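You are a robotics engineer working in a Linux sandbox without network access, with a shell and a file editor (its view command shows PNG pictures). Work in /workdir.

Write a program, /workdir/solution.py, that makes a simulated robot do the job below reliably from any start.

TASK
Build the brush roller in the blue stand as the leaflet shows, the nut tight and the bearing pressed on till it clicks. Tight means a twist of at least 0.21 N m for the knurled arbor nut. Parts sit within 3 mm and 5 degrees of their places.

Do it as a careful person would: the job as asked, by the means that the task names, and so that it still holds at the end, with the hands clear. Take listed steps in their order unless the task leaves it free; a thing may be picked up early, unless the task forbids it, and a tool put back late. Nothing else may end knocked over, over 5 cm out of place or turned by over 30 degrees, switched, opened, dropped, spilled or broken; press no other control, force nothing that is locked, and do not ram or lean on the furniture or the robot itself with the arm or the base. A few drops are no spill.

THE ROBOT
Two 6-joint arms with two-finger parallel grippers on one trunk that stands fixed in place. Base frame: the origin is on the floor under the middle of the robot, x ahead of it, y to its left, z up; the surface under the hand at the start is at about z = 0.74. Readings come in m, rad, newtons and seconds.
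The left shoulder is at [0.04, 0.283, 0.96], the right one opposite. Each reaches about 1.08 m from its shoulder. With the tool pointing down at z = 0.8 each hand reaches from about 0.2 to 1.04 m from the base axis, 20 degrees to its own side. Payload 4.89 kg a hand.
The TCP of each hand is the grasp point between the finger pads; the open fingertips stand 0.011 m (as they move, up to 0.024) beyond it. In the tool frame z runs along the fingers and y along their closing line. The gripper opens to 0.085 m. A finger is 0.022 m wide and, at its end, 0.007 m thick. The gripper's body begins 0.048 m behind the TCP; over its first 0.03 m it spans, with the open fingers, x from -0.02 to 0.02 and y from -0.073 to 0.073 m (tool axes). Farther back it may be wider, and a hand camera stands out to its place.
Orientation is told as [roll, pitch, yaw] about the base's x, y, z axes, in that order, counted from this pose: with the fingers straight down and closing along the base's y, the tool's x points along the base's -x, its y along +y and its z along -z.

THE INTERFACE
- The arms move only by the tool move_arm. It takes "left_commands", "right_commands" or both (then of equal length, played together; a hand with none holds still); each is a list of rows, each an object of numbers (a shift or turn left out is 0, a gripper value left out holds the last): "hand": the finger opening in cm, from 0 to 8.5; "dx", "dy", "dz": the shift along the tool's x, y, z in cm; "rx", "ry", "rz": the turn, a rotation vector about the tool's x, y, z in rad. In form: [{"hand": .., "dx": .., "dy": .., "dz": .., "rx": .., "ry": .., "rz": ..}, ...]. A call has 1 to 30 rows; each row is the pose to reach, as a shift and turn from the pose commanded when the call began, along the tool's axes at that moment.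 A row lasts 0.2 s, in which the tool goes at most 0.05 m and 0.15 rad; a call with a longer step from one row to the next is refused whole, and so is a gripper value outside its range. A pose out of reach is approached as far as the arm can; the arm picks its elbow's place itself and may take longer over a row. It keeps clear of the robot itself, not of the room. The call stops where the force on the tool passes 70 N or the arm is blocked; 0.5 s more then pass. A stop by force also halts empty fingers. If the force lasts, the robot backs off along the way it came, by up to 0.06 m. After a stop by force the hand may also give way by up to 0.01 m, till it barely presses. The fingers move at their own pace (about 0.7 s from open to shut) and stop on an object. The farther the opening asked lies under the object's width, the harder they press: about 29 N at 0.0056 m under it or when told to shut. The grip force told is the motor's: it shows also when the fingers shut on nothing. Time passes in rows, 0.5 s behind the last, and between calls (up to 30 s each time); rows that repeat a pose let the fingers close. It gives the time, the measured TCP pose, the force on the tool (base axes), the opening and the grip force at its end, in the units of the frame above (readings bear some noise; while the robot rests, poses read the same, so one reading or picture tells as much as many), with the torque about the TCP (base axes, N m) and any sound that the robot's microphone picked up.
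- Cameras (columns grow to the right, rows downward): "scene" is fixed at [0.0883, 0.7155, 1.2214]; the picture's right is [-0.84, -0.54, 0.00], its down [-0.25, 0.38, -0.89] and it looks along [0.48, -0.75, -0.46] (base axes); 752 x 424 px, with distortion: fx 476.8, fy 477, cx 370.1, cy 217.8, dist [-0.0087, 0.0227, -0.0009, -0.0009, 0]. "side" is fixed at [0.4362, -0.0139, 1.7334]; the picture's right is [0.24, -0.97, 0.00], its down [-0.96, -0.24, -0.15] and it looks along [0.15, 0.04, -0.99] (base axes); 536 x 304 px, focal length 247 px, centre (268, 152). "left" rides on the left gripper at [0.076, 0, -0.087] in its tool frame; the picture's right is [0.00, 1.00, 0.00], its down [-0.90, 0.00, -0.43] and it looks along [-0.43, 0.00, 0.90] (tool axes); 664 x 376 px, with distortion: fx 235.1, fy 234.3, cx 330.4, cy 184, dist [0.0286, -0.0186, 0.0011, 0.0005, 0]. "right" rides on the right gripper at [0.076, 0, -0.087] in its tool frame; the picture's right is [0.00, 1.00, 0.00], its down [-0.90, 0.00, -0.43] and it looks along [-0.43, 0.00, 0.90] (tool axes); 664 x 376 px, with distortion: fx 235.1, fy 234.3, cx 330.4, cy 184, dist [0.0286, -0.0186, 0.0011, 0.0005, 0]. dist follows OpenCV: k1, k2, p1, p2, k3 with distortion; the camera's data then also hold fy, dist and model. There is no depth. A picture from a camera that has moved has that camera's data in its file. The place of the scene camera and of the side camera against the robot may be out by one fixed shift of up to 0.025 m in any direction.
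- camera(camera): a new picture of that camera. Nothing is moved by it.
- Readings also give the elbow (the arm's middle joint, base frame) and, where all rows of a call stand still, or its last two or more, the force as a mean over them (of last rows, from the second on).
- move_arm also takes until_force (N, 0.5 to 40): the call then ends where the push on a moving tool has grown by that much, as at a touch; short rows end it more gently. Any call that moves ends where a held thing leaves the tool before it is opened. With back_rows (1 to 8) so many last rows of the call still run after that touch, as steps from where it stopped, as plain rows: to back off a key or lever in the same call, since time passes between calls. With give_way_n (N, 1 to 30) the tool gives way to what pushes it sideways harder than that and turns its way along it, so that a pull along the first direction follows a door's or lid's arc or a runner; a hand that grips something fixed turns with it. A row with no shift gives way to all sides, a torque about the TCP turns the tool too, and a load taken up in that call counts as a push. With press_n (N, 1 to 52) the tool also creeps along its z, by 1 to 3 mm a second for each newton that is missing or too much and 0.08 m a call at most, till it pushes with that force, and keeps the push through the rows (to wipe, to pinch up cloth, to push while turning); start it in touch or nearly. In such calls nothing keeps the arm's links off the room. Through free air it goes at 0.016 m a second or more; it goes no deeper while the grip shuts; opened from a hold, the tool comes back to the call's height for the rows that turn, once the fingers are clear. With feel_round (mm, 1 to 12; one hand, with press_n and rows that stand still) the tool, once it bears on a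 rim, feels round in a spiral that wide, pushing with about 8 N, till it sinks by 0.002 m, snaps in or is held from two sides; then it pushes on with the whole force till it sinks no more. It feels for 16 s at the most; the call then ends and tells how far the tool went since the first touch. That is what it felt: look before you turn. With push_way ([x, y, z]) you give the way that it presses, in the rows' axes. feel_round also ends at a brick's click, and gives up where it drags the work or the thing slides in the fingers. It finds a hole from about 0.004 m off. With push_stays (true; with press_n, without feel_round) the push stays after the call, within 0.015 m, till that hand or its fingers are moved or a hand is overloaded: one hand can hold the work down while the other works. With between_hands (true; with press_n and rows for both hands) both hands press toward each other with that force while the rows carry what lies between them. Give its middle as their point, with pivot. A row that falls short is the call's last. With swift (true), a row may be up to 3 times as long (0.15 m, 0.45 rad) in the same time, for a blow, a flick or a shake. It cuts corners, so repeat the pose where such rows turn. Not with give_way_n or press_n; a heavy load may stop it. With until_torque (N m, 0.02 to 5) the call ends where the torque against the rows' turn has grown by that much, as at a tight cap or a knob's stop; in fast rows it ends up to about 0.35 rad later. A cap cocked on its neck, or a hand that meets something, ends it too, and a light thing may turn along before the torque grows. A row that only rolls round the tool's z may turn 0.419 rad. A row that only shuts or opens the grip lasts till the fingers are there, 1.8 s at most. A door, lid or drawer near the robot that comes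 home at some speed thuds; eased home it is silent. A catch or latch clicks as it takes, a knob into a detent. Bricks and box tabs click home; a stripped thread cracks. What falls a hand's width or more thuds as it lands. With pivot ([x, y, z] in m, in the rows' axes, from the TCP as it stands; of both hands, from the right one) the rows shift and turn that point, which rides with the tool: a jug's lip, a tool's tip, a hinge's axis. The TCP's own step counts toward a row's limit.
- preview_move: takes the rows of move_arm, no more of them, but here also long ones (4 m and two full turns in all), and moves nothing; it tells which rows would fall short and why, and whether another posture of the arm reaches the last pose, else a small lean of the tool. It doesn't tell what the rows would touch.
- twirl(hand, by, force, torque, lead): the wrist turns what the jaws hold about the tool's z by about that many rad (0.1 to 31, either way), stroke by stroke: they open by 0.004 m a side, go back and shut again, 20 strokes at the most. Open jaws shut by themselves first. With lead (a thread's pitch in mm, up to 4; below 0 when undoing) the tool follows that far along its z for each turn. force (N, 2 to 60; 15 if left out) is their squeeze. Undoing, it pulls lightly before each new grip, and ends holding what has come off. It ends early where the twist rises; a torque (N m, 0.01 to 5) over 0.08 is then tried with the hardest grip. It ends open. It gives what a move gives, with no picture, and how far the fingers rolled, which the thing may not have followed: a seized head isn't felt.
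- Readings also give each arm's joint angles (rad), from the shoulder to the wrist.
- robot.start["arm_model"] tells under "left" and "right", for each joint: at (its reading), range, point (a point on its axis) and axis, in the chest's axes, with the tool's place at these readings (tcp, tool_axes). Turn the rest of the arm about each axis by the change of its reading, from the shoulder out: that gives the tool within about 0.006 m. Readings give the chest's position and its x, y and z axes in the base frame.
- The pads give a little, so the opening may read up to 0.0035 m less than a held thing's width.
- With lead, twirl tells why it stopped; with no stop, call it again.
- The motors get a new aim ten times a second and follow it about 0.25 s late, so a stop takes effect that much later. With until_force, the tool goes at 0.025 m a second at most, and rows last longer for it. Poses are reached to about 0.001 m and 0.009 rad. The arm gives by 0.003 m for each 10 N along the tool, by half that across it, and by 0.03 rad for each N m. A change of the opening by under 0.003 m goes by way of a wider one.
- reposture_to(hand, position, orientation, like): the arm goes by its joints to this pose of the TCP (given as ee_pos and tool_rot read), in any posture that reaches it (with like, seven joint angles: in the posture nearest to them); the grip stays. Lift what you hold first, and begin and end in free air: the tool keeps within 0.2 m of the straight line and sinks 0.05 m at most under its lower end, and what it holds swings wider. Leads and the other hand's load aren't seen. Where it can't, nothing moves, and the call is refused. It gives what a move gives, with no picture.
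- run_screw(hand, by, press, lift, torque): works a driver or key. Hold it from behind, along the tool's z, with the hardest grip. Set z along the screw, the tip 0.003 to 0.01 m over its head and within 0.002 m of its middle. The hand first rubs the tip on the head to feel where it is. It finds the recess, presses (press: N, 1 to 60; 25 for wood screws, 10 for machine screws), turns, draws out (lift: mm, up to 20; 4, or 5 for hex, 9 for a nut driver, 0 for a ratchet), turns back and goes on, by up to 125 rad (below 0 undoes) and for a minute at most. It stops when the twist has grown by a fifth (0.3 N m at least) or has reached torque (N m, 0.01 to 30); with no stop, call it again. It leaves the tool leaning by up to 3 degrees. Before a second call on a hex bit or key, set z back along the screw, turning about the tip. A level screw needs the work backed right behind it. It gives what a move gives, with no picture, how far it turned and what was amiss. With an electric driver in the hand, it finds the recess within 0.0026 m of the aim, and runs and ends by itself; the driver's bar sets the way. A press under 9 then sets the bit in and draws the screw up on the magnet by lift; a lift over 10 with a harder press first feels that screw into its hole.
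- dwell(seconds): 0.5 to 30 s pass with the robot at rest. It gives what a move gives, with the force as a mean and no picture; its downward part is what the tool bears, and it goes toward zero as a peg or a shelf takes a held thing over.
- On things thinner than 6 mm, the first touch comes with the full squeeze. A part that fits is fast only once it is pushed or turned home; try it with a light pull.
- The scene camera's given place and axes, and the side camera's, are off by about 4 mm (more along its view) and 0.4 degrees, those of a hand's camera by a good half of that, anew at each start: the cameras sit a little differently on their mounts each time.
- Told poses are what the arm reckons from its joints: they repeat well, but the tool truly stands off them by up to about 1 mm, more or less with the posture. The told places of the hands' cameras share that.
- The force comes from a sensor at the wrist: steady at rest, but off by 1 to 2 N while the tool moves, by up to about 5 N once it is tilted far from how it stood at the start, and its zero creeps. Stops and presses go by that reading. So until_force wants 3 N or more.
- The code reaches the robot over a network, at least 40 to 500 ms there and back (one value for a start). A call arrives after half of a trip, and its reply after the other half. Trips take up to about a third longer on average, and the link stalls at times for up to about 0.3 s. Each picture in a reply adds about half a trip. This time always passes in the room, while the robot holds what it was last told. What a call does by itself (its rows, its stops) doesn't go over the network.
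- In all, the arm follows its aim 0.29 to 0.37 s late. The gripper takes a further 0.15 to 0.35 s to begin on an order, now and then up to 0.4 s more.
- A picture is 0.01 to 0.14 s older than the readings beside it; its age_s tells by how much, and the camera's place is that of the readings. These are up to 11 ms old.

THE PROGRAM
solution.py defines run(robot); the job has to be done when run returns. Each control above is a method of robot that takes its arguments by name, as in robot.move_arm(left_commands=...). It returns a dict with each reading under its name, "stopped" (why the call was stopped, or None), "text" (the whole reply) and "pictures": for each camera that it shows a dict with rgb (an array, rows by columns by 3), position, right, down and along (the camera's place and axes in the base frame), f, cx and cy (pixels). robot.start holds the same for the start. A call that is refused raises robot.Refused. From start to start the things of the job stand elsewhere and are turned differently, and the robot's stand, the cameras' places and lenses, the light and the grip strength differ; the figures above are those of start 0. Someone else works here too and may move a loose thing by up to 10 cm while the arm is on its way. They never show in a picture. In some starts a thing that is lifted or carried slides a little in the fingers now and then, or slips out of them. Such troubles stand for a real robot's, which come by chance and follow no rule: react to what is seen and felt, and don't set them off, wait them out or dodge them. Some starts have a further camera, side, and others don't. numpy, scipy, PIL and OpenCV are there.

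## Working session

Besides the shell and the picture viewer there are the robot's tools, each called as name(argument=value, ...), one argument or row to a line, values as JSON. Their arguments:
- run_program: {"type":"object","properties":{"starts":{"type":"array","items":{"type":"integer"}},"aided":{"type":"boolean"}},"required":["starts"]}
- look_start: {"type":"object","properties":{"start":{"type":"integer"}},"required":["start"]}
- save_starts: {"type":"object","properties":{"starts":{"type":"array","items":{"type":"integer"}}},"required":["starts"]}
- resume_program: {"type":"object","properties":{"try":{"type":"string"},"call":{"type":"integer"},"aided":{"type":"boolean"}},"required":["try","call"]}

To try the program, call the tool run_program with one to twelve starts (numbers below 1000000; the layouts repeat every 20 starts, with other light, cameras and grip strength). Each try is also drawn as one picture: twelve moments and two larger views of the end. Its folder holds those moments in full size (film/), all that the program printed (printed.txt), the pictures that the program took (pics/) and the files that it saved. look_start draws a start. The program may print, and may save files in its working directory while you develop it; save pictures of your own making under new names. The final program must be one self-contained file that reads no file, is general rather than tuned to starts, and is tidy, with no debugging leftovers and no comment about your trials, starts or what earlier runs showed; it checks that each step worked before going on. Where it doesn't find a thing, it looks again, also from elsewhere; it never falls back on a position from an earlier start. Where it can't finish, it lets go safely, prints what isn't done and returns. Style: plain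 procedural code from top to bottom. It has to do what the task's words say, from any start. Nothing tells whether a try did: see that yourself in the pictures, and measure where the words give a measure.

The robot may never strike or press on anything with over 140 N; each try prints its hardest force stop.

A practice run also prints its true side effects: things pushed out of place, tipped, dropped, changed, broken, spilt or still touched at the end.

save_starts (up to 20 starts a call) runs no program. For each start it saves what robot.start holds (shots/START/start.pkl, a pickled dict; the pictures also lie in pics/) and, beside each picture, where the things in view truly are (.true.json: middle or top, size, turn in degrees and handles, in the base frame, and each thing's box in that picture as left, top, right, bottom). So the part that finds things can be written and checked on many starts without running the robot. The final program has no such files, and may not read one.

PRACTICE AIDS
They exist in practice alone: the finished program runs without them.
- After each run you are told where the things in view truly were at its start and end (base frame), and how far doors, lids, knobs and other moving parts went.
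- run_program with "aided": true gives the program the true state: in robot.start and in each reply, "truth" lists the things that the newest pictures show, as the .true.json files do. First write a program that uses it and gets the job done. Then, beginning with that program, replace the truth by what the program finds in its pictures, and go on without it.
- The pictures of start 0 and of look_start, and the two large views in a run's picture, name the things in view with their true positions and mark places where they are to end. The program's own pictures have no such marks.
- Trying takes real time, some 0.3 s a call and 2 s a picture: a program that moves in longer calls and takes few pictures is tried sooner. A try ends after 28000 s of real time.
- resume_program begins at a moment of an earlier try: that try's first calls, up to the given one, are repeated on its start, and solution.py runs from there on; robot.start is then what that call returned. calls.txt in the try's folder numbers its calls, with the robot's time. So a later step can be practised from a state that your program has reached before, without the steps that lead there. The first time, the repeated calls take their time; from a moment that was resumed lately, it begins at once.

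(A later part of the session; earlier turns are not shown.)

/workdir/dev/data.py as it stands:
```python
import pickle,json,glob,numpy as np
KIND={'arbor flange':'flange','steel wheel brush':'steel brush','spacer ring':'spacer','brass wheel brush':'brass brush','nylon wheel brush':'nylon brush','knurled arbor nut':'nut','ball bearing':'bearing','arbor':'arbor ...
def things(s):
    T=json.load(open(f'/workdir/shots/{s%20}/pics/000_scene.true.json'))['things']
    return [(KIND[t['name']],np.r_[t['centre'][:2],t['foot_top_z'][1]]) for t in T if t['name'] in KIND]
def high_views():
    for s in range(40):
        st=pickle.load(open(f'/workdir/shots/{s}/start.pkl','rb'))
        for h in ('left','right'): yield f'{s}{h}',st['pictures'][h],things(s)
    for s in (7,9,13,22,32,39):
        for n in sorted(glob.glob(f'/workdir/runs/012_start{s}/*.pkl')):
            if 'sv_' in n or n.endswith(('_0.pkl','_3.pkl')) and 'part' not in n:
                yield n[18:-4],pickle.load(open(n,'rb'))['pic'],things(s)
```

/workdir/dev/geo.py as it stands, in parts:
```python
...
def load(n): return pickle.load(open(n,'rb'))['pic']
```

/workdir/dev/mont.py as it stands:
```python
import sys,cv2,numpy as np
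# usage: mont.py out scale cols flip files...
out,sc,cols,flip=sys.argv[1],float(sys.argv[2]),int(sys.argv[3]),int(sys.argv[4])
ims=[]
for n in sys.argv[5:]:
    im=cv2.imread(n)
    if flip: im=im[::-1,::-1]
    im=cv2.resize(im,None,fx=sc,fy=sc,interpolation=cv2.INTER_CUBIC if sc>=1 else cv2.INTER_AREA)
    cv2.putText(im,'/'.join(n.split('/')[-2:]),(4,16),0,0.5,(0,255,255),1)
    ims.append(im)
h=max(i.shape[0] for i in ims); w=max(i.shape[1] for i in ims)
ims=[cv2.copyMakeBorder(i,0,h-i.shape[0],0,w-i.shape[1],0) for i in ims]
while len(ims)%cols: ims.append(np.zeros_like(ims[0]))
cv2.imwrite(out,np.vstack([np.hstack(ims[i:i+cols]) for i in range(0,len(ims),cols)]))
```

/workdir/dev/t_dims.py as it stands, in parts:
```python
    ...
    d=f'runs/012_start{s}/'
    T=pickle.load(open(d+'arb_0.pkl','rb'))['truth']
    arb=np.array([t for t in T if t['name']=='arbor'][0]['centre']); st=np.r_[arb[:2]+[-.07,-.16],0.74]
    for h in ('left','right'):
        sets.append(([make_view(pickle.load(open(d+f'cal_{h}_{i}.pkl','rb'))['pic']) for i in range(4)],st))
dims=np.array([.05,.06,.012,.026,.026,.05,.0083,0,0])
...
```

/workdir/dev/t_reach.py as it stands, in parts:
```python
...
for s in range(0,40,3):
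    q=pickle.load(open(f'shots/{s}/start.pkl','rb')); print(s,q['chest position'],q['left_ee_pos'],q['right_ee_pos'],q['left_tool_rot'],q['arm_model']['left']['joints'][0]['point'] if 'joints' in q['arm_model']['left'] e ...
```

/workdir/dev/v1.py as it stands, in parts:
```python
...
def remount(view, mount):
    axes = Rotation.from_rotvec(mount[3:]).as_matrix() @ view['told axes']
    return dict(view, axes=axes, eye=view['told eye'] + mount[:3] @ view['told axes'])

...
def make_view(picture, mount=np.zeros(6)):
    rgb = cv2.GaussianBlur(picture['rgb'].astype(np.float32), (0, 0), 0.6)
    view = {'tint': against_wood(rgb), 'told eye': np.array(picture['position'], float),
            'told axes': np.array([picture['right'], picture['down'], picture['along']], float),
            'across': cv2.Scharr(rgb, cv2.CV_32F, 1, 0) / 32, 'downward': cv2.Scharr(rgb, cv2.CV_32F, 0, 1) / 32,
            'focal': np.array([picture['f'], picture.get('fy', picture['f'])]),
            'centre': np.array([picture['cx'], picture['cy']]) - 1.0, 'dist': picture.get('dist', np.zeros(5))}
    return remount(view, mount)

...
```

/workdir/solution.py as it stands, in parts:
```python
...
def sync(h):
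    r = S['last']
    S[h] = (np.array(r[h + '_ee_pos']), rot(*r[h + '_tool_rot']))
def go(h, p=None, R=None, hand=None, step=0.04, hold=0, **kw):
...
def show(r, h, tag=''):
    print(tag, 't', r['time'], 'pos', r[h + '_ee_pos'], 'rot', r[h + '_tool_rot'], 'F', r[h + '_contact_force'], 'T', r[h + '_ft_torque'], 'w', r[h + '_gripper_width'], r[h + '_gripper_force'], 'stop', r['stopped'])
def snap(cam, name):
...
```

```bash
cd /workdir && for r in 008 009 010; do echo == $r; sed -n '/^def find/,$p' runs/${r}_start6/solution.py | tail -n +5; head -c 3500 runs/${r}_start6/printed.txt; done
```

```text
== 008
def run(robot):
    init(robot)
    park = dict(left=[0.5, 0.4, 1.0], right=[0.5, -0.25, 1.0])
    for k, (h, name, d, th, zs) in enumerate([('right', 'nylon wheel brush', 0.055, 0.021, 0.872), ('left', 'arbor flange', 0.042, 0.011, 0.893), ('right', 'knurled arbor nut', 0.033, 0.014, 0.9)]):
        x, y, _ = find(name)
        go(h, [x, y, S[h][0][2]], rot(), hand=min(0.085, d + 0.02))
        exact(h, [x, y, 0.81])
        if k == 0:
            for i in range(6):
                print(S['robot'].dwell(seconds=0.5)['time'], find(name))
        x, y, _ = find(name)
        z = 0.742 + tip(d)
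        exact(h, [x, y, z], step=0.01)
        r = go(h, hand=0.0); show(r, h, name); said(r)
        go(h, [x, y, 1.0])
        exact(h, [0.6, 0.1, 0.98])
        zz = max(0.8935, zs + z - 0.74 - 0.003)
        r = go(h, [0.6, 0.1, zz], step=0.004, until_force=5); show(r, h, zz); said(r)
        if 'nut' in name: break
        r = go(h, hand=min(0.085, d + 0.015), hold=3); show(r, h); said(r)
        go(h, [0.6, 0.1, 1.0]); truth(name)
        go(h, park[h])
    truth('nut')
    def roll(a, dz=0, step=0.4, **kw):
        n = int(np.ceil(abs(a) / step))
        r = robot.move_arm(right_commands=[dict(rz=a * i / n, dz=100 * dz * i / n) for i in range(1, n + 1)], **kw)
        S['last'] = r; sync(h); show(r, h, 'roll'); said(r); print(r['right_joint angles'][-1], r["right joints allow a turn about the tool's z of"])
        return r
    go(h, hand=0.045)
    roll(-2.4)
    for i in range(9):
        r = go(h, hand=0.0); show(r, h, 'shut')
        r = roll(4.8, 0.002 * 4.8 / 6.283, until_torque=0.1)
        truth('nut')
        if r['stopped']: break
        go(h, hand=0.045)
        roll(-4.8)
    snap(h, 'tight')
211.8 [ 0.576 -0.123  0.75 ]
213.4 [ 0.576 -0.123  0.75 ]
215.1 [ 0.576 -0.123  0.75 ]
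216.8 [ 0.576 -0.123  0.75 ]
218.5 [ 0.576 -0.123  0.75 ]
220.1 [ 0.576 -0.123  0.75 ]
nylon wheel brush t 225.7 pos [0.576, -0.1232, 0.7621] rot [0.002, -0.002, 0.0] F [0.0, -0.1, -0.3] T [0.0, -0.02, -0.01] w 0.0544 32.3 stop None
0.8935 t 236.4 pos [0.6007, 0.0995, 0.8943] rot [0.002, -0.003, 0.0] F [-0.8, 0.3, 1.5] T [-0.02, 0.02, 0.01] w 0.0544 32.8 stop None
 t 238.6 pos [0.6004, 0.0995, 0.8932] rot [0.002, -0.003, 0.0] F [0.4, -0.4, -0.1] T [0.07, 0.06, 0.01] w 0.0707 0.1 stop None
    {'name': 'nylon wheel brush', 'centre': [0.6, 0.1, 0.883], 'size': [0.055, 0.055, 0.021], 'yaw': -151.0, 'tilt': 0, 'foot_top_z': [0.872, 0.893]}
arbor flange t 255.0 pos [0.5026, -0.0237, 0.7643] rot [-0.002, -0.002, 0.0] F [0.1, -0.1, 0.5] T [0.02, -0.01, -0.01] w 0.0419 32.3 stop None
0.9144637562172847 t 264.4 pos [0.5998, 0.0999, 0.9176] rot [-0.002, -0.002, 0.0] F [0.6, -0.1, 1.1] T [0.05, 0.08, -0.01] w 0.0419 32.4 stop stopped in row 17 (left hand): the force on the tool changed by as much as was asked; the commanded pose now lies on the row's line, as far along as the tool got
   >> stopped in row 17 (left hand): the force on the tool changed by as much as was asked; the commanded pose now lies on the row's line, as far along as the tool got
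 t 266.8 pos [0.5998, 0.0999, 0.9176] rot [-0.002, -0.002, 0.0] F [0.6, 0.0, 0.3] T [-0.01, 0.08, 0.0] w 0.0572 0.0 stop None
    {'name': 'arbor flange', 'centre': [0.6, 0.1, 0.899], 'size': [0.042, 0.042, 0.011], 'yaw': -121.0, 'tilt': 0, 'foot_top_z': [0.893, 0.904]}
    {'name': 'arbor flange', 'centre': [0.6, 0.1, 0.803], 'size': [0.042, 0.042, 0.011], 'yaw': 87.0, 'tilt': 0, 'foot_top_z': [0.798, 0.809]}
knurled arbor nut t 282.1 pos [0.8101, -0.3152, 0.7654] rot [0.003, 0.002, 0.0] F [0.1, -0.8, -0.3] T [0.07, 0.03, 0.02] w 0.0328 32.9 stop None
0.9225342422372703 t 291.9 pos [0.6008, 0.0996, 0.9415] rot [0.005, -0.001, 0.0] F [0.4, -0.3, -0.4] T [0.04, 0.04, 0.03] w 0.0328 32.7 stop stopped in row 12 (right hand): the force on the tool changed by as much as was asked; the commanded pose now lies on the row's line, as far along as the tool got
   >> stopped in row 12 (right hand): the force on the tool changed by as much as was asked; the commanded pose now lies on the row's line, as far along as the tool got
    {'name': 'knurled arbor nut', 'centre': [0.6, 0.1, 0.923], 'size': [0.033, 0.033, 0.014], 'yaw': -94.0, 'tilt': 0, 'foot_top_z': [0.916, 0.93]}
roll t 295.9 pos [0.6007, 0.0995, 0.9415] rot [0.004, -0.002, 2.401] F [0.3, -0.3, -0.5] T [0.06, 0.07, 0.0] w 0.0452 0.1 stop None
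-1.815 [4.887, -1.222]
shut t 297.7 pos [0.6004, 0.0993, 0.9415] rot [0.0, 0.0, 2.4] F [0.5, 0.2, -0.2] T [-0.03, 0.09, 0.0] w 0.0324 32.6 stop None
roll t 301.0 pos [0.6004, 0.1002, 0.9398] rot [0.0, 0.002, -2.402] F [0.4, 0.1, -0.5] T [0.02, 0.03, 0.03] w 0.0324 32.3 stop None
2.988 [0.0, -5.934]
    {'name': 'knurled arbor nut', 'centre': [0.6, 0.1, 0.921], 'size': [0.033, 0.033, 0.014], 'yaw': -9.0, 'tilt': 0, 'foot_top_z': [0.914, 0.929]}
roll t 306.2 pos [0.6004, 0.1004, 0.94] rot [-0.002, 0.0, 2.397] F [0.2, -0.5, -0.6] T [0.06, 0.03, 0.01] w 0.0448 0.1 stop None
-1.812 [4.887, -1.222]
shut t 307.7 pos [0.6007, 0.0997, 0.9401] rot [-0.002, 0.0, 2.397] F [-0.2, -0.6, -0.4] T [0.01, 0.0, 0.01] w 0.0328 32.9 stop None
roll t 311.0 pos [0.6004, 0.0997, 0.9387] rot [-0.005, 0.003, -2.4] F [0.6, 0.1, -0.3] T [0.02, 0.08, 0.03] w == 009
def run(robot):
    init(robot)
    h = 'right'
    def roll(a, dz=0, step=0.4, hold=0, **kw):
        n = int(np.ceil(abs(a) / step))
        r = robot.move_arm(right_commands=[dict(rz=a * i / n, dz=100 * dz * i / n) for i in list(range(1, n + 1)) + [n] * hold], **kw)
        S['last'] = r; sync(h); show(r, h, 'roll'); said(r)
        return r
    for i in range(14):
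        r = roll(0.02, hold=2)
        if r['right_ft_torque'][2] < -0.38: break
    truth('nut')
    r = go(h, hand=0.05); show(r, h); said(r); truth('nut')
    go(h, [0.6, 0.1, 1.0])
    go(h, [0.691, -0.093, 1.0], rot(), hand=0.052)
    exact(h, [0.691, -0.093, 0.81]); snap(h, 'b0')
    x, y, _ = find('ball bearing')
    exact(h, [x, y, 0.742 + tip(0.032)], step=0.01)
    r = go(h, hand=0.0); show(r, h); snap(h, 'b1')
    go(h, [x, y, 1.0])
    exact(h, [0.6, 0.1, 0.97]); snap(h, 'b2')
    r = go(h, [0.6, 0.1, 0.94], step=0.002, until_force=5); show(r, h); said(r); truth('bearing'); snap(h, 'b3')
    for i in range(16):
        r = go(h, S[h][0] - [0, 0, 0.0015], hold=2); show(r, h); said(r)
        if 'heard' in r['text'] or r['right_contact_force'][2] > 45: break
    truth('bearing'); snap(h, 'b4')
roll t 382.1 pos [0.6001, 0.1002, 0.9298] rot [-0.002, -0.002, -1.758] F [0.4, -0.4, -0.2] T [0.06, 0.03, 0.04] w 0.0328 32.5 stop None
roll t 383.6 pos [0.6001, 0.1002, 0.9298] rot [-0.001, -0.002, -1.78] F [0.1, -0.5, 0.0] T [0.07, 0.03, 0.03] w 0.0328 31.9 stop None
roll t 385.1 pos [0.6001, 0.1001, 0.9298] rot [-0.002, -0.001, -1.798] F [-0.2, -0.9, -0.5] T [0.12, 0.0, 0.05] w 0.0328 32.6 stop None
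roll t 386.6 pos [0.6001, 0.1001, 0.9298] rot [-0.002, -0.002, -1.822] F [-0.5, -0.2, -0.5] T [0.05, -0.05, 0.05] w 0.0328 33.2 stop None
roll t 388.2 pos [0.6001, 0.1002, 0.9298] rot [-0.001, -0.002, -1.838] F [-0.1, 0.1, -0.4] T [0.05, 0.03, 0.09] w 0.0328 32.9 stop None
roll t 389.7 pos [0.6001, 0.1002, 0.9298] rot [-0.002, -0.002, -1.855] F [0.2, -0.5, -0.4] T [0.08, 0.04, 0.12] w 0.0328 32.5 stop None
roll t 391.2 pos [0.6001, 0.1002, 0.9298] rot [0.0, -0.002, -1.882] F [-0.3, -0.3, -0.6] T [0.07, -0.05, 0.1] w 0.0324 32.4 stop None
roll t 392.8 pos [0.6001, 0.1002, 0.9298] rot [0.0, -0.002, -1.897] F [0.3, -0.5, -0.3] T [0.07, 0.05, 0.09] w 0.0324 32.6 stop None
roll t 394.3 pos [0.6001, 0.1002, 0.9298] rot [0.0, -0.002, -1.92] F [0.2, -0.6, 0.0] T [0.09, 0.03, 0.02] w 0.0324 32.3 stop None
roll t 395.9 pos [0.6001, 0.1002, 0.9298] rot [0.0, -0.002, -1.941] F [0.2, -0.5, -0.6] T [0.09, 0.02, 0.08] w 0.0324 32.9 stop None
roll t 397.4 pos [0.6001, 0.1002, 0.9298] rot [0.0, -0.002, -1.957] F [-0.2, -0.5, -0.4] T [0.07, -0.02, 0.07] w 0.032 32.8 stop None
roll t 398.9 pos [0.6001, 0.1002, 0.9298] rot [0.0, -0.001, -1.981] F [-0.1, -0.2, -0.2] T [0.05, -0.02, 0.12] w 0.032 33.1 stop None
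roll t 400.4 pos [0.6001, 0.1002, 0.9298] rot [0.0, -0.002, -1.997] F [-0.2, 0.4, -0.4] T [-0.04, -0.01, 0.09] w 0.032 32.8 stop None
roll t 402.0 pos [0.6001, 0.1002, 0.9298] rot [0.0, -0.002, -2.021] F [0.3, -0.2, -0.2] T [0.03, 0.03, 0.1] w 0.032 32.9 stop None
    {'name': 'knurled arbor nut', 'centre': [0.6, 0.1, 0.911], 'size': [0.033, 0.033, 0.014], 'yaw': -102.0, 'tilt': 0, 'foot_top_z': [0.904, 0.918]}
 t 403.9 pos [0.6001, 0.1002, 0.9298] rot [0.0, -0.002, -2.021] F [0.1, -0.3, -0.1] T [0.06, 0.02, -0.02] w 0.0504 0.0 stop None
    {'name': 'knurled arbor nut', 'centre': [0.6, 0.1, 0.911], 'size': [0.033, 0.033, 0.014], 'yaw': -102.0, 'tilt': 0, 'foot_top_z': [0.904, 0.918]}
 t 415.9 pos [0.691, -0.0931, 0.7656] rot [0.002, 0.0, 0.002] F [-0.3, -0.6, 0.0] T [0.09, -0.01, -0.01] w 0.0317 33.0 stop None
 t 425.9 pos [0.6003, 0.1003, 0.9476] rot [0.002, -0.002, 0.002] F [0.6, -0.2, -1.3] T [0.08, -0.03, 0.03] w 0.0317 32.5 stop stopped in row 15 (right hand): the force on the tool changed by as much as was asked; the commanded pose now lies on the row's line, as far along as the tool got
   >> heard: snap
   >> stopped in row 15 (right hand): the force on the tool changed by as much as was asked; the commanded pose now lies on the row's line, as far along as the tool got
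    {'name': 'ball bearing', 'centre': [0.6, 0.1, 0.927], 'size': [0.032, 0.032, 0.01], 'yaw': 50.0, 'tilt': 0, 'foot_top_z': [0.922, 0.932]}
 t 428.3 pos [0.6002, 0.1002, 0.9476] rot [0.002, -0.002, 0.002] F [0.8, -0.2, 2.5] T [0.09, 0.0, 0.04] w 0.0317 32.8 stop None
 t 429.8 pos [0.6003, 0.1003, 0.9476] rot [0.002, -0.002, 0.002] F [0.3, -0.6, 4.5] T [0.08, 0.05, 0.04] w 0.0317 32.7 stop None
 t 431.3 pos [0.6003, 0.1003, 0.9476] rot [0.002, -0.002, 0.002] F [0.0, -0.9, 8.4] T [0.07, 0.04, 0.03] w 0.0317 33.6 stop None
 t 432.8 pos [0.6001, 0.1001, 0.9476] rot [0.002, -0.004, == 010
def run(robot):
    init(robot)
    h = 'right'
    def roll(a, dz=0, step=0.4, hold=0, **kw):
        n = int(np.ceil(abs(a) / step))
        r = robot.move_arm(right_commands=[dict(rz=a * i / n, dz=100 * dz * i / n) for i in list(range(1, n + 1)) + [n] * hold], **kw)
        S['last'] = r; sync(h); show(r, h, 'roll'); said(r)
        return r
    r = go(h, hand=0.045); show(r, h, 'open')
    roll(-2.0)
    r = go(h, hand=0.0); show(r, h, 'shut'); truth('nut')
    for i in range(30):
        r = roll(0.06, hold=2)
        if i % 5 == 4: truth('nut')
        if r['right_ft_torque'][2] > 0.5: break
    truth('nut')
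    r = go(h, hand=0.05); show(r, h); said(r); truth('nut')
open t 382.1 pos [0.6, 0.1002, 0.9299] rot [-0.002, -0.002, -1.742] F [0.4, -0.3, -0.3] T [0.04, 0.05, 0.01] w 0.0448 0.0 stop None
roll t 384.0 pos [0.5998, 0.1, 0.9298] rot [0.0, -0.002, 0.256] F [-0.4, -0.1, -0.2] T [0.02, -0.05, 0.01] w 0.0448 0.1 stop None
shut t 386.6 pos [0.5998, 0.1001, 0.9299] rot [0.0, -0.002, 0.255] F [-0.2, -0.2, -0.5] T [0.03, -0.01, -0.01] w 0.032 33.0 stop None
    {'name': 'knurled arbor nut', 'centre': [0.6, 0.1, 0.911], 'size': [0.033, 0.033, 0.014], 'yaw': -92.0, 'tilt': 0, 'foot_top_z': [0.904, 0.918]}
roll t 388.8 pos [0.5998, 0.1, 0.9299] rot [0.0, -0.002, 0.203] F [0.1, -0.1, -0.4] T [0.0, 0.01, 0.04] w 0.032 32.8 stop None
roll t 390.3 pos [0.5998, 0.1001, 0.9298] rot [0.0, -0.001, 0.146] F [-0.2, -0.2, -0.3] T [0.05, 0.0, 0.09] w 0.032 33.5 stop None
roll t 391.9 pos [0.5997, 0.1001, 0.9298] rot [0.0, -0.002, 0.084] F [0.3, -0.5, -0.3] T [0.12, 0.05, 0.13] w 0.032 32.8 stop None
roll t 393.4 pos [0.5997, 0.1001, 0.9298] rot [0.0, -0.002, 0.024] F [-0.2, -0.3, -0.3] T [0.05, 0.01, 0.15] w 0.032 33.0 stop None
roll t 394.9 pos [0.5997, 0.1001, 0.9298] rot [0.0, -0.002, -0.033] F [-0.1, -0.5, -0.5] T [0.09, -0.01, 0.21] w 0.032 32.7 stop None
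    {'name': 'knurled arbor nut', 'centre': [0.6, 0.1, 0.911], 'size': [0.033, 0.033, 0.014], 'yaw': -107.0, 'tilt': 0, 'foot_top_z': [0.904, 0.918]}
roll t 396.8 pos [0.5997, 0.1001, 0.9298] rot [0.0, -0.002, -0.092] F [-0.3, -0.3, -0.4] T [0.06, -0.02, 0.21] w 0.032 33.1 stop None
roll t 398.4 pos [0.5996, 0.1002, 0.9298] rot [0.0, -0.002, -0.15] F [0.0, 0.1, -0.2] T [-0.01, 0.01, 0.28] w 0.032 33.2 stop None
roll t 399.9 pos [0.5996, 0.1002, 0.9298] rot [0.0, -0.002, -0.208] F [0.0, -0.3, -0.1] T [0.04, 0.0, 0.36] w 0.032 32.6 stop None
roll t 401.4 pos [0.5995, 0.1002, 0.9297] rot [0.0, -0.002, -0.27] F [0.0, 0.3, -0.2] T [-0.01, 0.04, 0.36] w 0.0324 32.3 stop None
roll t 402.9 pos [0.5995, 0.1003, 0.9297] rot [0.0, -0.002, -0.33] F [-0.3, -0.3, -0.3] T [0.07, -0.04, 0.37] w 0.0324 32.8 stop None
    {'name': 'knurled arbor nut', 'centre': [0.6, 0.1, 0.911], 'size': [0.033, 0.033, 0.014], 'yaw': -118.0, 'tilt': 0, 'foot_top_z': [0.904, 0.918]}
roll t 404.8 pos [0.5995, 0.1003, 0.9297] rot [0.0, -0.002, -0.391] F [-0.2, -0.3, -0.7] T [0.07, -0.03, 0.35] w 0.0328 32.1 stop None
roll t 406.3 pos [0.5993, 0.1004, 0.9297] rot [0.0, -0.002, -0.449] F [0.4, -0.3, -0.4] T [0.08, 0.07, 0.32] w 0.0328 32.6 stop None
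roll t 407.9 pos [0.5996, 0.1003, 0.9297] rot [0.0, -0.002, -0.513] F [0.1, 0.1, -0.4] T [0.03, -0.03, 0.3] w 0.0328 32.6 stop None
roll t 409.4 pos [0.5996, 0.1004, 0.9297] rot [0.0, -0.002, -0.574] F [0.0, -0.2, -0.7] T [0.07, -0.03, 0.25] w 0.0328 32.6 stop None
roll t 410.9 pos [0.5995, 0.1004, 0.9297] rot [0.0, -0.002, -0.634] F [-0.1, -0.6, -0.2] T [0.11, -0.01, 0.23] w 0.0328 32.9 stop None
    {'name': 'knurled arbor nut', 'centre': [0.6, 0.1, 0.911], 'size': [0.033, 0.033, 0.014], 'yaw': -121.0, 'tilt': 0, 'foot_top_z': [0.904, 0.918]}
roll t 412.8 pos [0.5995, 0.1005, 0.9297] rot [0.0, -0.002, -0.693] F [-0.3, -0.3, -0.2] T [0.08, -0.05, 0.18] w 0.0324 32.8 stop None
roll t 414.3 pos [0.5996, 0.1005, 0.9297] rot [0.0, -0.002, -0.757] F [0.1, -0.2, -0.4] T [0.04, 0.0, 0.08] w 0.032 32.3 stop None
roll t 415.9 pos [0.5995, 0.1006, 0.9297] rot [0.0, -0.001, -0.812] F [-0.3, -0.3, -0.3] T [0.09, -0.02, 0.3] w 0.032 32.8 stop None
roll t 417.4 pos [0.6, 0.1002, 0.9296] rot [0.0, -0.002, -0.869] F [1.0, -1.2, -0.3] T [0.03, -0.03, 0.45] w 0.032 33.3 
```

```bash
cd /workdir && python3 dev/mont.py /tmp/m.png 1 2 0 runs/006_start6/p0_2.png runs/006_start6/p0_4.png runs/006_start6/p1_2.png runs/006_start6/p2_4.png runs/009_start6/b2.png runs/009_start6/b4.png
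```

```text
(no output)
```

View /tmp/m.png

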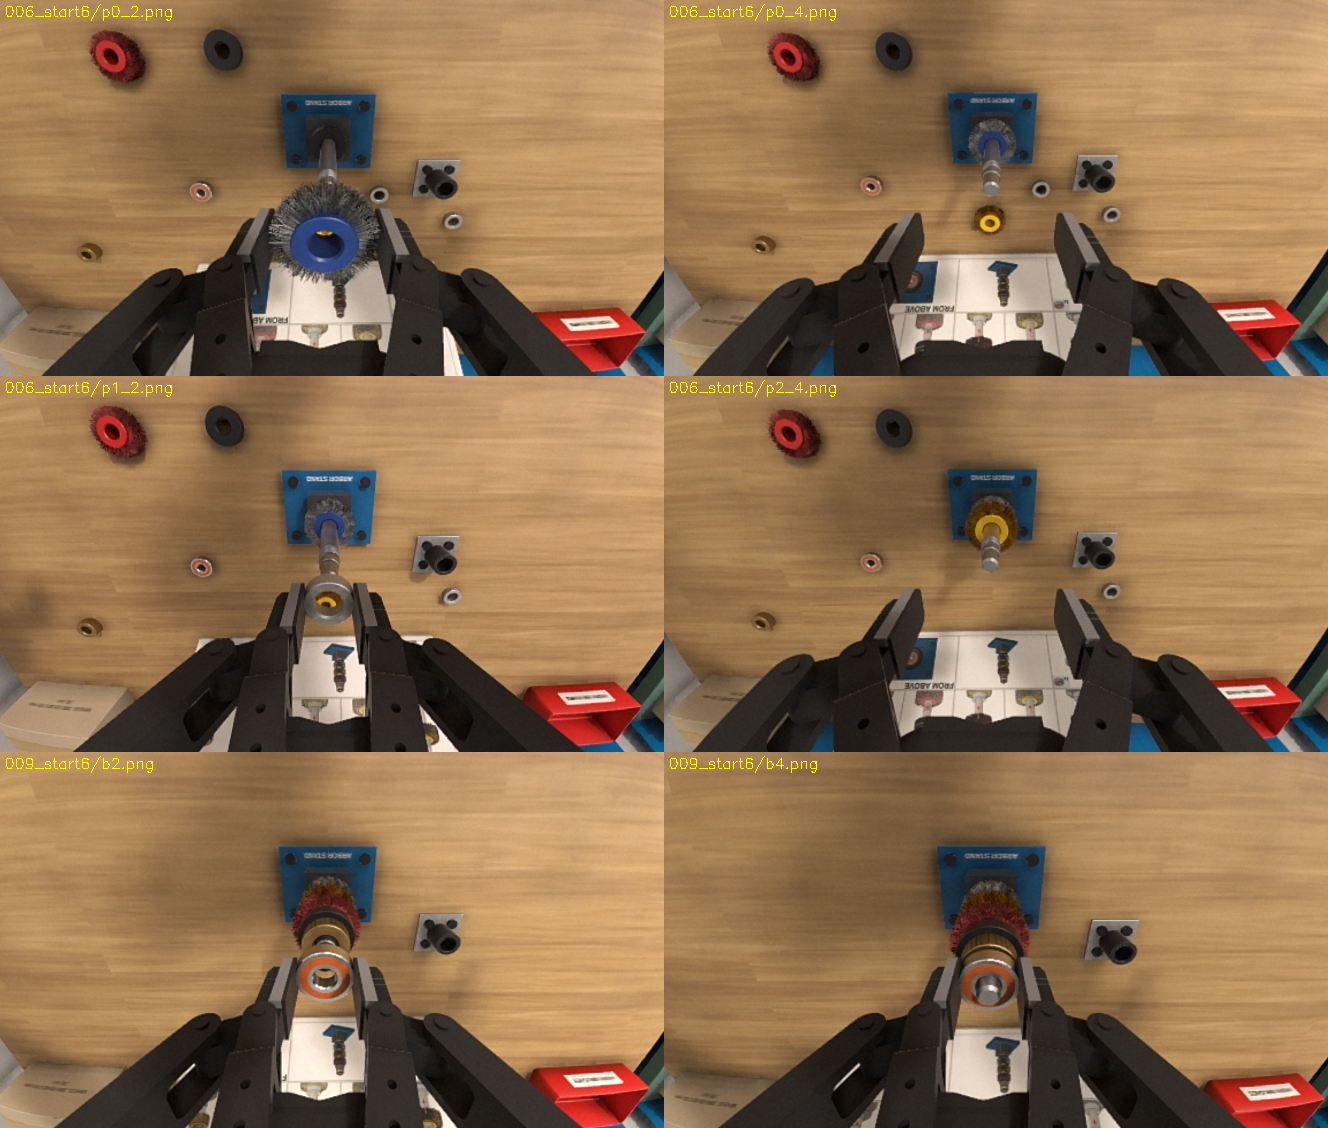

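```bash
cd /workdir && cat > dev/main.py <<'E'
"""Builds the brush roller: arbor into the stand, rings on in the leaflet's order, nut tight, bearing clicked on.

Things are found with the hand cameras: by their colour against the wooden table first, then by fitting their edges.
Lengths are in m. A ring's place is the middle of its top face, the arbor's the middle of its foot.
"""
import cv2
import numpy as np
from scipy.optimize import least_squares
from scipy.spatial.transform import Rotation

ORDER = ('flange', 'steel brush', 'spacer', 'brass brush', 'spacer', 'nylon brush', 'flange', 'nut', 'bearing')

# Sizes, the radii of the circles seen on top, and the colours of face and rim against the wood (see TINT).
BRUSH = dict(radius=0.0275, height=0.021, circles=(0.016, 0.0085), wall=False)
PARTS = {
    'flange': dict(radius=0.021, height=0.0107, circles=(0.0207, 0.0088), wall=True,
                   face=(-0.8, -0.19, -0.43), rim=(-0.8, -0.14, -0.33)),
    'spacer': dict(radius=0.014, height=0.0107, circles=(0.0137, 0.0085), wall=True,
                   face=(0.22, -0.18, -0.4), rim=(-0.18, -0.01, -0.03)),
    'steel brush': dict(BRUSH, face=(-0.2, -0.55, -1.15), rim=(-0.15, -0.26, -0.6)),
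    'brass brush': dict(BRUSH, face=(0.02, 0.01, 1.0), rim=(-0.76, 0.11, 1.33)),
    'nylon brush': dict(BRUSH, face=(-0.4, 0.95, 0.2), rim=(-0.85, 0.8, 0.16)),
    'nut': dict(radius=0.0165, height=0.014, circles=(0.0163, 0.0087), wall=True,
                face=(-0.1, -0.03, 0.06), rim=(-0.35, 0.03, 0.13)),
    'bearing': dict(radius=0.016, height=0.010, circles=(0.0158, 0.0135, 0.009, 0.0062), wall=False,
                    face=(0.05, 0.21, 0.03), rim=(-0.2, -0.01, -0.07)),
}
# The stand's plate, block and socket: half length, half width, height.
PLATE, BLOCK, SOCKET = (0.0498, 0.060, 0.0125), (0.0262, 0.0262, 0.050), (0.0079, 0.0079, 0.050)
# Heights on the arbor over its foot.
SQUARE, COLLAR, GRIP, THREAD, SHOULDER, ARBOR = 0.032, 0.040, 0.147, 0.158, 0.164, 0.182
LEAD = 0.002
HOLDER = 0.008
TIGHT = 0.21

TABLE = 0.74
FOOT = TABLE + BLOCK[2] - SQUARE
TRAVEL = FOOT + ARBOR + 0.045
PALM = 0.046
UP = np.array([0.0, 0.0, 1.0])
LEVEL = np.eye(3)
DOWN = np.diag([-1.0, 1.0, -1.0])
CELL = 0.002
MAP = np.stack(np.meshgrid(np.arange(0.15, 1.15, CELL), np.arange(-0.75, 0.75, CELL), [0.0], indexing='ij'), -1)[:, :, 0]
# Log RGB to brightness, redness and yellowness.
TINT = np.array([[1 / 3, 1 / 3, 1 / 3], [1, -1, 0], [0.5, 0.5, -1]], np.float32)
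# Where the hands look from, round by round: x, y, z and forward tilt.
LOOKOUTS = (
    ((0.50, -0.22, 1.06, 0.0), (0.74, -0.20, 1.06, 0.2), (0.50, 0.28, 1.06, 0.0), (0.74, 0.28, 1.06, 0.2)),
    ((0.62, -0.38, 1.0, 0.0), (0.76, -0.05, 1.0, 0.2), (0.52, -0.03, 1.0, 0.0),
     (0.52, 0.15, 1.0, 0.0), (0.78, 0.15, 1.0, 0.2), (0.66, 0.44, 1.0, 0.0)),
    ((0.36, -0.25, 1.02, 0.0), (0.80, -0.35, 1.02, 0.3), (0.64, -0.12, 1.02, 0.0),
     (0.64, 0.10, 1.02, 0.0), (0.80, 0.40, 1.02, 0.3), (0.36, 0.25, 1.02, 0.0)),
)


# ---------------------------------------------------------------- pictures

def turned(roll=0.0, pitch=0.0, yaw=0.0):
    return Rotation.from_euler('xyz', [roll, pitch, yaw]).as_matrix()


def at_height(place, z):
    return np.array([place[0], place[1], z])


def apart(a, b):
    return np.hypot(a[0] - b[0], a[1] - b[1])


def against_wood(rgb):
    """Each pixel's tint less that of the bare table round it, which takes out the light and the colour cast."""
    tint = np.log(rgb + 4) @ TINT.T
    woody = (np.abs(tint[..., 1] - 0.23) < 0.15) & (np.abs(tint[..., 2] - 0.5) < 0.25)
    woody[int(0.55 * len(rgb)):] = False
    usual = np.median(tint[woody] if woody.any() else tint[0], 0)
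    weight = (np.abs(tint - usual) < [0.7, 0.07, 0.13]).all(-1).astype(np.float32)[..., None] + 1e-4
    nearby = cv2.GaussianBlur(weight * np.where(weight > 1, tint, usual), (0, 0), 22)
    return tint - nearby / cv2.GaussianBlur(weight, (0, 0), 22)[..., None]


def remount(view, mount):
    """The view with its camera shifted and turned on its mount."""
    axes = Rotation.from_rotvec(mount[3:]).as_matrix() @ view['told axes']
    return dict(view, axes=axes, eye=view['told eye'] + mount[:3] @ view['told axes'])


def make_view(picture, mount):
    rgb = cv2.GaussianBlur(picture['rgb'].astype(np.float32), (0, 0), 0.6)
    view = {'tint': against_wood(rgb),
            'across': cv2.Scharr(rgb, cv2.CV_32F, 1, 0) / 32,
            'downward': cv2.Scharr(rgb, cv2.CV_32F, 0, 1) / 32,
            'told eye': np.array(picture['position'], float),
            'told axes': np.array([picture['right'], picture['down'], picture['along']], float),
            'focal': np.array([picture['f'], picture.get('fy', picture['f'])]),
            'centre': np.array([picture['cx'], picture['cy']]) - 1.0,
            'dist': picture.get('dist', np.zeros(5))}
    return remount(view, mount)


def project(view, points):
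    local = (points - view['eye']) @ view['axes'].T
    depth = np.maximum(local[..., 2], 1e-3)
    x, y = local[..., 0] / depth, local[..., 1] / depth
    k1, k2, p1, p2, k3 = view['dist']
    r2 = np.minimum(x * x + y * y, 3.0)
    gain = 1 + r2 * (k1 + r2 * (k2 + r2 * k3))
    bent = np.stack([x * gain + 2 * p1 * x * y + p2 * (r2 + 2 * x * x),
                     y * gain + 2 * p2 * x * y + p1 * (r2 + 2 * y * y)], -1)
    return bent * view['focal'] + view['centre']


def sample(image, pixels):
    flat = np.clip(pixels, -9, 9999).reshape(-1, 2).astype(np.float32)
    padded = np.pad(flat, ((0, -len(flat) % 1024), (0, 0))).reshape(-1, 1024, 2)
    values = cv2.remap(image, padded, None, cv2.INTER_LINEAR)
    return values.reshape(-1, 3)[:len(flat)].reshape(*pixels.shape[:-1], 3)


def in_sight(view, points):
    """Whether points show in the part of the picture that the fingers leave free, and not too slantwise."""
    height, width = view['tint'].shape[:2]
    share = project(view, points) / [width, height]
    steep = np.linalg.norm((points - view['eye'])[..., :2], axis=-1) < 1.3 * (view['eye'][2] - points[..., 2])
    return steep & (np.abs(share - [0.5, 0.28]) < [0.495, 0.275]).all(-1)


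# ---------------------------------------------------------------- fitting edges

def arc(radius, z, middle=0.0, span=2 * np.pi, pieces=12):
    angle = middle + span * ((np.arange(pieces)[:, None] + np.linspace(0, 1, 5)) / pieces - 0.5)
    return np.stack([radius * np.cos(angle), radius * np.sin(angle), np.full_like(angle, z)], -1)


def straight(a, b, pieces):
    share = (np.arange(pieces)[:, None] + np.linspace(0, 1, 5)) / pieces
    return np.array(a) + share[..., None] * (np.array(b) - np.array(a))


def stand_outline(eye):
    lines = []
    for (x, y, top), pieces in ((PLATE, 8), (BLOCK, 5), (SOCKET, 2)):
        corners = np.array([[x, y], [-x, y], [-x, -y], [x, -y]])
        for a, b in zip(corners, np.roll(corners, 1, 0)):
            z = 0.0 if top == PLATE[2] and (eye[:2] - (a + b) / 2) @ (a + b) > 0 else top
            side = straight([*(a + 0.05 * (b - a)), z], [*(b + 0.05 * (a - b)), z], pieces)
            sight = side[:, 2, None] + np.linspace(0, 1, 80)[:, None] * (eye - side[:, 2, None])
            hidden = (np.abs(sight) < np.add(BLOCK, 0.004)).all(-1).any(-1)
            lines.append(side[~hidden | (top == BLOCK[2])])
    return lines


def outline(kind, eye):
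    """Short pieces of a thing's edges as they show from the eye, all in the thing's own axes."""
    facing = np.arctan2(eye[1], eye[0])
    if kind == 'stand':
        lines = stand_outline(eye)
    elif kind == 'tip':
        lines = [arc(0.0047, ARBOR, facing, pieces=8), arc(0.006, ARBOR - 0.0013, facing, 4.4, 6)]
    elif kind == 'arbor':
        lines = [arc(0.0138, COLLAR, facing, 4.4, 8), arc(0.0073, SHOULDER - 0.001, facing, 2.6, 4),
                 arc(0.0047, ARBOR, facing, pieces=8)]
        for side in turned(yaw=facing)[:, 1] * [[1], [-1]]:
            lines.append(straight(0.0078 * side + 0.05 * UP, 0.0078 * side + 0.13 * UP, 6))
            lines.append(straight(0.006 * side + 0.168 * UP, 0.006 * side + 0.18 * UP, 2))
    else:
        part = PARTS[kind]
        lines = [arc(radius, 0.0, facing) for radius in part['circles']]
        if part['wall'] and np.hypot(eye[0], eye[1]) > 2 * part['radius']:
            lines.append(arc(part['circles'][0], 0.0004 - part['height'], facing, 2.0, 4))
    return np.concatenate(lines)


def edge_pixels(view, lines):
    pixels = project(view, lines)
    step = np.diff(pixels, axis=-2)
    normal = step[..., ::-1] * [1, -1] / (np.linalg.norm(step, axis=-1, keepdims=True) + 1e-9)
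    return (pixels[..., 1:, :] + pixels[..., :-1, :]) / 2, normal


def contrast(view, middle, normal):
    change = sample(view['across'], middle) * normal[..., :1] + sample(view['downward'], middle) * normal[..., 1:]
    return np.linalg.norm(change.mean(-2), axis=-1)


def fit(view, kind, place, frame, shift, turn=(0, 0, 0), step=0.001, rounds=3):
    """Searches shifts and turns along the frame's axes, ever finer, for the pose with the sharpest edges."""
    lines = outline(kind, frame.T @ (view['eye'] - place))
    reach, best = np.array([*shift, *turn], float), np.zeros(6)
    steps = step * np.repeat([1.0, 8 if kind == 'arbor' else 25 if kind == 'stand' else 60], 3)
    for _ in range(rounds):
        spans = [np.arange(-round(far / each), round(far / each) + 1) * each for far, each in zip(reach, steps)]
        trials = best + np.stack(np.meshgrid(*spans, indexing='ij'), -1).reshape(-1, 6)
        places, frames = place + trials[:, :3] @ frame.T, frame @ Rotation.from_rotvec(trials[:, 3:]).as_matrix()
        sharpness = np.zeros(len(trials))
        for some in np.array_split(np.arange(len(trials)), len(trials) // 1000 + 1):
            points = lines.reshape(-1, 3) @ frames[some].transpose(0, 2, 1) + places[some, None]
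            sharpness[some] = np.sqrt(contrast(view, *edge_pixels(view, points.reshape(-1, *lines.shape)))).mean(-1)
        k = sharpness.argmax()
        best, reach, steps = trials[k], steps * (reach > 0), steps / 3
    return places[k], frames[k], sharpness[k]


def fit_mount(views, place, frame):
    """How the camera truly sits on its mount, and where the stand is, from views of the stand from two sides."""
    poses = [fit(view, 'stand', place, frame, (0.009, 0.009, 0), (0, 0, 0.025), rounds=2)[:2] for view in views]
    guess = np.array([0, 0, 0, 0, 0, 0, place[0], place[1], np.arctan2(frame[1, 0], frame[0, 0])])

    def misses(guess, edges):
        all_misses = [0.6 * guess[:6] / np.repeat([0.002, 0.004], 3)]
        for view, points, found, normals in edges:
            points = at_height(guess[6:], TABLE) + points @ turned(yaw=guess[8]).T
            miss = ((project(remount(view, guess[:6]), points) - found) * normals).sum(1)
            all_misses.append(miss / (1 + (miss / 0.5) ** 2) ** 0.25)
        return np.concatenate(all_misses)

    for reach in (3.0, 2.0, 2.0, 1.5):
        edges, shifts = [], np.linspace(-reach, reach, 41)
        for view, (place, frame) in zip(views, poses):
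            view = remount(view, guess[:6])
            lines = outline('stand', frame.T @ (view['eye'] - place))
            middle, normal = edge_pixels(view, place + lines @ frame.T)
            strength = contrast(view, middle + shifts[:, None, None, None] * normal, normal)
            best = strength.argmax(0)
            good = (best > 0) & (best < len(shifts) - 1) & (strength.max(0) > 1.5)
            found = middle.mean(1) + shifts[best, None] * normal.mean(1)
            edges.append((view, lines[good, 2], found[good], normal.mean(1)[good]))
        result = least_squares(misses, guess, x_scale=0.001, args=(edges,))
        guess = result.x
        poses = [(at_height(guess[6:], TABLE), turned(yaw=guess[8]))] * len(views)
    return guess[:6], poses[0], np.median(np.abs(result.fun))


# ---------------------------------------------------------------- finding things

def overhead(view, height):
    """The picture laid on the map at this height over the table, and which of the map it covers."""
    points = MAP + (TABLE + height) * UP
    return sample(view['tint'], project(view, points)), in_sight(view, points)


def share_of_views(views, height, test):
    maps = [overhead(view, height) for view in views]
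    return sum(1.0 * (test(tint) & seen) for tint, seen in maps) / np.maximum(sum(1 * seen for _, seen in maps), 1)


def is_wood(tint):
    return (np.abs(tint - [-0.1, 0, 0]) < [0.5, 0.1, 0.2]).all(-1)


def is_blue(tint):
    return (tint[..., 1] < -0.55) & (tint[..., 2] < -0.8)


def is_grey(tint):
    return (np.abs(tint[..., 1:] - [-0.2, -0.42]) < [0.16, 0.28]).all(-1)


def ring_mean(image, inner, outer):
    reach = np.arange(-int(outer / CELL), int(outer / CELL) + 1) * CELL
    radius = np.hypot(reach, reach[:, None])
    kernel = ((radius >= inner) & (radius <= outer)).astype(np.float32)
    return cv2.filter2D(image.astype(np.float32), -1, kernel / kernel.sum())


def peaks(score, least, count):
    """The best cells of a map, well apart."""
    score, cells = score.copy(), []
    while len(cells) < count and score.max() > least:
        cells.append(np.unravel_index(score.argmax(), score.shape))
        score[np.linalg.norm(MAP - MAP[cells[-1]], axis=-1) < 0.025] = least
    return cells


def colour_miss(tint, kind, zone):
    expected = np.array(PARTS[kind][zone])
    slack = np.array([0.28, 0.05, 0.1]) + [0.1, 0.2, 0.2] * np.abs(expected)
    return (((tint - expected) / slack) ** 2).sum(-1) * (0.4 if kind == 'bearing' else 1)


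def tints_round(view, place, radius):
    return sample(view['tint'], project(view, place + arc(radius, 0.0).reshape(-1, 3)))


def unlikeness(view, kind, place, sharpness):
    """How little the picture at this place looks like such a part: under 5 it passes for one."""
    bore, face, rim = (tints_round(view, place, radius) for radius in (0.003, 0.0115, 0.0185))
    colours = colour_miss(face, kind, 'face').mean() + 0.5 * colour_miss(rim.mean(0), kind, 'rim')
    too_light = max(0, bore[:, 0].mean() + (1.0 if kind == 'nut' else 0.3))
    return colours + 15 * too_light + 5 * max(0, 4 - sharpness)


def find_parts(view):
    found = []
    for kind, part in PARTS.items():
        tint, seen = overhead(view, part['height'])
        crowded = 15 * np.maximum(0, 0.45 - ring_mean(is_wood(tint), 0.034, 0.042))
        miss = ring_mean(np.minimum(colour_miss(tint, kind, 'face'), 20), 0.010, 0.013) + crowded
        miss += 6 * np.maximum(ring_mean(tint[..., 0], 0, 0.005) + 1.3, 0) + 99 * (ring_mean(seen, 0, 0.02) < 0.99)
        for cell in peaks(-miss, -8, 6):
            place = at_height(MAP[cell], TABLE + part['height'])
            place, _, sharpness = fit(view, kind, place, LEVEL, (0.004, 0.004, 0), rounds=2)
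            found.append(dict(kind=kind, place=place, miss=unlikeness(view, kind, place, sharpness) + crowded[cell]))
    kept = []
    for part in sorted(found, key=lambda part: part['miss']):
        if part['miss'] < 5 and all(apart(part['place'], other['place']) > 0.025 for other in kept):
            kept.append(part)
    return kept


def steepest(views, place):
    """The view that shows this place best, or None."""
    showing = [view for view in views if in_sight(view, place + arc(0.025, 0.0)).all()]
    return min(showing, key=lambda view: apart(view['eye'], place), default=None)


def find_stand(views):
    blue, wood = share_of_views(views, PLATE[2], is_blue), share_of_views(views, PLATE[2], is_wood)
    score = np.minimum(ring_mean(blue, 0.036, 0.05), 0.7) + ring_mean(wood, 0.085, 0.1) - ring_mean(wood, 0, 0.055)
    for cell in peaks(score, 1.0, 2):
        place = at_height(MAP[cell], TABLE)
        view = steepest(views, place)
        if view:
            place, frame, _ = fit(view, 'stand', place, LEVEL, (0.016, 0.016, 0), (0, 0, np.pi / 2), 0.002, 1)
            place, frame, sharpness = fit(view, 'stand', place, frame, (0.003, 0.003, 0), (0, 0, 0.05), rounds=2)
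            if sharpness > 2.7:
                return place, frame
    return None


def find_holders(views):
    """Places that look like the arbor's grey holder, the likeliest first."""
    grey, wood = share_of_views(views, HOLDER, is_grey), share_of_views(views, HOLDER, is_wood)
    score = ring_mean(grey, 0, 0.026) + ring_mean(wood, 0.04, 0.05) - ring_mean(wood, 0.021, 0.025)
    return [at_height(MAP[cell], TABLE + HOLDER) for cell in peaks(score, 1.1, 3)]


# ---------------------------------------------------------------- moving

def reading(arm, name):
    return np.array(arm['reply'][arm['name'] + '_' + name])


def measured_pose(arm):
    return reading(arm, 'ee_pos'), turned(*reading(arm, 'tool_rot')) @ DOWN


def yaw_of(frame):
    return np.arctan2(-frame[0, 1], frame[1, 1])


def wrist(arm):
    """How far the hand is yawed from the middle of its wrist's range."""
    return arm['side'] * reading(arm, 'joint angles')[-1]


def finger_reach(opening):
    """How far the fingertips stand beyond the TCP: the fingers swing on links."""
    return np.sqrt(0.0573 ** 2 - (opening / 2 - 0.0055) ** 2) - 0.0327


def send(arm, steps, place, frame, opening=None, **guard):
    """Plays rows and keeps track of the commanded pose. Returns whether the call was stopped."""
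    rows = [dict(zip(('dx', 'dy', 'dz', 'rx', 'ry', 'rz'), map(float, step * np.repeat([100, 1], 3)))) for step in steps]
    if opening is not None:
        rows = [dict(row, hand=100 * float(opening)) for row in rows]
    arm['reply'] = arm['robot'].move_arm(**{arm['name'] + '_commands': rows}, **guard)
    stopped = bool(arm['reply']['stopped'])
    true_place, true_frame = measured_pose(arm)
    trust = 1.0 if stopped or 'press_n' in guard or np.linalg.norm(true_place - place) > 0.004 else 0.3
    arm['place'] = place + trust * (true_place - place)
    arm['frame'] = frame @ Rotation.from_rotvec(trust * Rotation.from_matrix(frame.T @ true_frame).as_rotvec()).as_matrix()
    return stopped


def move(arm, place, frame=None, opening=None, step=0.045, hold=1, **guard):
    frame = arm['frame'] if frame is None else frame
    shift, turn = arm['frame'].T @ (place - arm['place']), Rotation.from_matrix(arm['frame'].T @ frame).as_rotvec()
    count = int(max(np.linalg.norm(shift) / step, np.linalg.norm(turn) / 0.14)) + 1
    if count + hold > 30:
        halfway = (arm['place'] + place) / 2, arm['frame'] @ Rotation.from_rotvec(turn / 2).as_matrix()
        return move(arm, *halfway, opening, step, 0, **guard) or move(arm, place, frame, opening, step, hold, **guard)
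    shares = np.minimum(np.arange(1, count + hold + 1) / count, 1)
    return send(arm, shares[:, None] * np.concatenate([shift, turn]), place, frame, opening, **guard)


def roll(arm, angle, sink=0.0, step=0.4, hold=0, **guard):
    """Turns the hand about its own axis, clockwise from above, and sinks along it."""
    count = int(abs(angle) / step) + 1
    shares = np.minimum(np.arange(1, count + hold + 1) / count, 1)
    place, frame = arm['place'] + sink * arm['frame'][:, 2], arm['frame'] @ turned(yaw=angle)
    return send(arm, shares[:, None] * np.array([0, 0, sink, 0, 0, angle]), place, frame, **guard)


def turn_to(arm, yaw):
    goal = (yaw - yaw_of(arm['frame']) + wrist(arm) + np.pi) % (2 * np.pi) - np.pi
    while abs(wrist(arm) - goal) > 0.15:
        before = wrist(arm)
        roll(arm, np.clip(before - goal, -3, 3))
        if abs(wrist(arm) - before) < 0.05:
            raise RuntimeError('the wrist is blocked')


def set_fingers(arm, opening):
    send(arm, np.zeros((2, 6)), arm['place'], arm['frame'], opening)


def holds(arm, width):
    return abs(reading(arm, 'gripper_width') - width) < 0.004


def look(arm):
    return make_view(arm['robot'].camera(camera=arm['name'])['pictures'][arm['name']], arm['mount'])


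def within_reach(arm, place):
    """The place, drawn in toward the arm's base if the upright hand can't get that far."""
    reach = np.hypot(np.sqrt(0.817 ** 2 - (place[2] - 0.718) ** 2) + 0.1, 0.133) - 0.018
    base = np.array([0.06, 0.42 * arm['side'], place[2]])
    return base + (place - base) * min(1, reach / apart(place, base))


def rise(arm):
    if arm['place'][2] < TRAVEL - 0.005:
        move(arm, within_reach(arm, at_height(arm['place'], TRAVEL)), step=0.035, hold=0)


def travel(arm, place, z=TRAVEL, opening=None, pitch=0.0):
    """Goes over everything on the table to above this place, the hand unturned."""
    rise(arm)
    turn_to(arm, 0.0)
    arm['parked'] = False
    move(arm, within_reach(arm, at_height(place, z)), turned(pitch=pitch) @ DOWN, opening)


def park(arm):
    if not arm['parked']:
        travel(arm, (0.45, 0.45 * arm['side']), 1.06)
        arm['parked'] = True


def arm_for(job, place):
    """The arm to work at this place; the other gets out of its way."""
    arm, other = sorted(job['arms'], key=lambda arm: -arm['side'] * (place[1] + 0.02 * arm['side'] * arm['parked'] * -1))
    park(other)
    return arm


def obstacles(job):
    """Upright cylinders that the hand must keep clear of: x, y, radius and top."""
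    stand, frame = job['stand']
    things = [(*part['place'][:2], PARTS[part['kind']]['radius'], part['place'][2]) for part in job['parts']]
    for x, y, top in (PLATE, BLOCK):
        for edge in np.linspace(-1, 1, 13):
            for corner in ((edge * x, y), (edge * x, -y), (x, edge * y), (-x, edge * y)):
                things.append((*(stand + frame @ [*corner, 0])[:2], 0.0, TABLE + top + 0.004))
    things += [(*job['holder'][:2], 0.034, TABLE + 0.012), (*job['holder'][:2], 0.017, TABLE + HOLDER + SQUARE)]
    if job['stack'] is None:
        things.append((*job['holder'][:2], 0.014, TABLE + HOLDER + ARBOR))
    else:
        things += [(*stand[:2], 0.009, FOOT + ARBOR), (*stand[:2], BRUSH['radius'], job['stack'])]
    unknown = ~job['bare'] & (np.linalg.norm(MAP - at_height(stand, 0), axis=-1) > 0.09)
    for x, y, radius, _ in things[:len(job['parts'])] + things[-4:]:
        unknown &= np.hypot(MAP[..., 0] - x, MAP[..., 1] - y) > radius + 0.01
    tall = cv2.morphologyEx(unknown.astype(np.uint8), cv2.MORPH_OPEN, np.ones((31, 31), np.uint8))[::4, ::4] > 0
    return np.array(things + [(x, y, 0.0, TRAVEL) for x, y, _ in MAP[::4, ::4][tall]])


def clearance(things, place, yaw, opening):
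    """The least sideways gap between the obstacles and the upright hand: fingers, links, body and camera."""
    local = (things[:, :2] - place[:2]) @ (turned(yaw=yaw) @ DOWN)[:2, :2]
    gap = 1.0
    for x_from, x_to, half_width, lowest in ((-0.011, 0.011, opening / 2 + 0.01, -0.024), (-0.014, 0.014, opening / 2 + 0.022, 0.015),
                                             (-0.02, 0.02, 0.073, 0.04), (-0.04, 0.1, 0.045, 0.062)):
        outside = np.abs(local - [(x_from + x_to) / 2, 0]) - [(x_to - x_from) / 2, half_width]
        gaps = np.linalg.norm(np.maximum(outside, 0), axis=1) + np.minimum(outside.max(1), 0) - things[:, 2]
        gap = min(gap, gaps[things[:, 3] > place[2] + lowest - 0.004].min(initial=1.0))
    return gap


def clear_yaw(job, arm, place, opening, wish=0.0):
    """The yaw near the wish in which the hand gets from where it hovers down to the place with room to spare."""
    things = obstacles(job)
    things = things[np.hypot(*(things[:, :2] - place[:2]).T) < 0.2]
    yaws = yaw_of(arm['frame']) - wrist(arm) + np.linspace(-2.9, 2.9, 59)
    gaps = np.array([min(clearance(things, spot, yaw, opening) for spot in np.linspace(arm['place'], place, 5)) for yaw in yaws])
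    best = (np.minimum(gaps, 0.02) - 0.002 * np.abs(yaws - wish)).argmax()
    return yaws[best], gaps[best]


# ---------------------------------------------------------------- looking about

def on_fixture(job, view, place):
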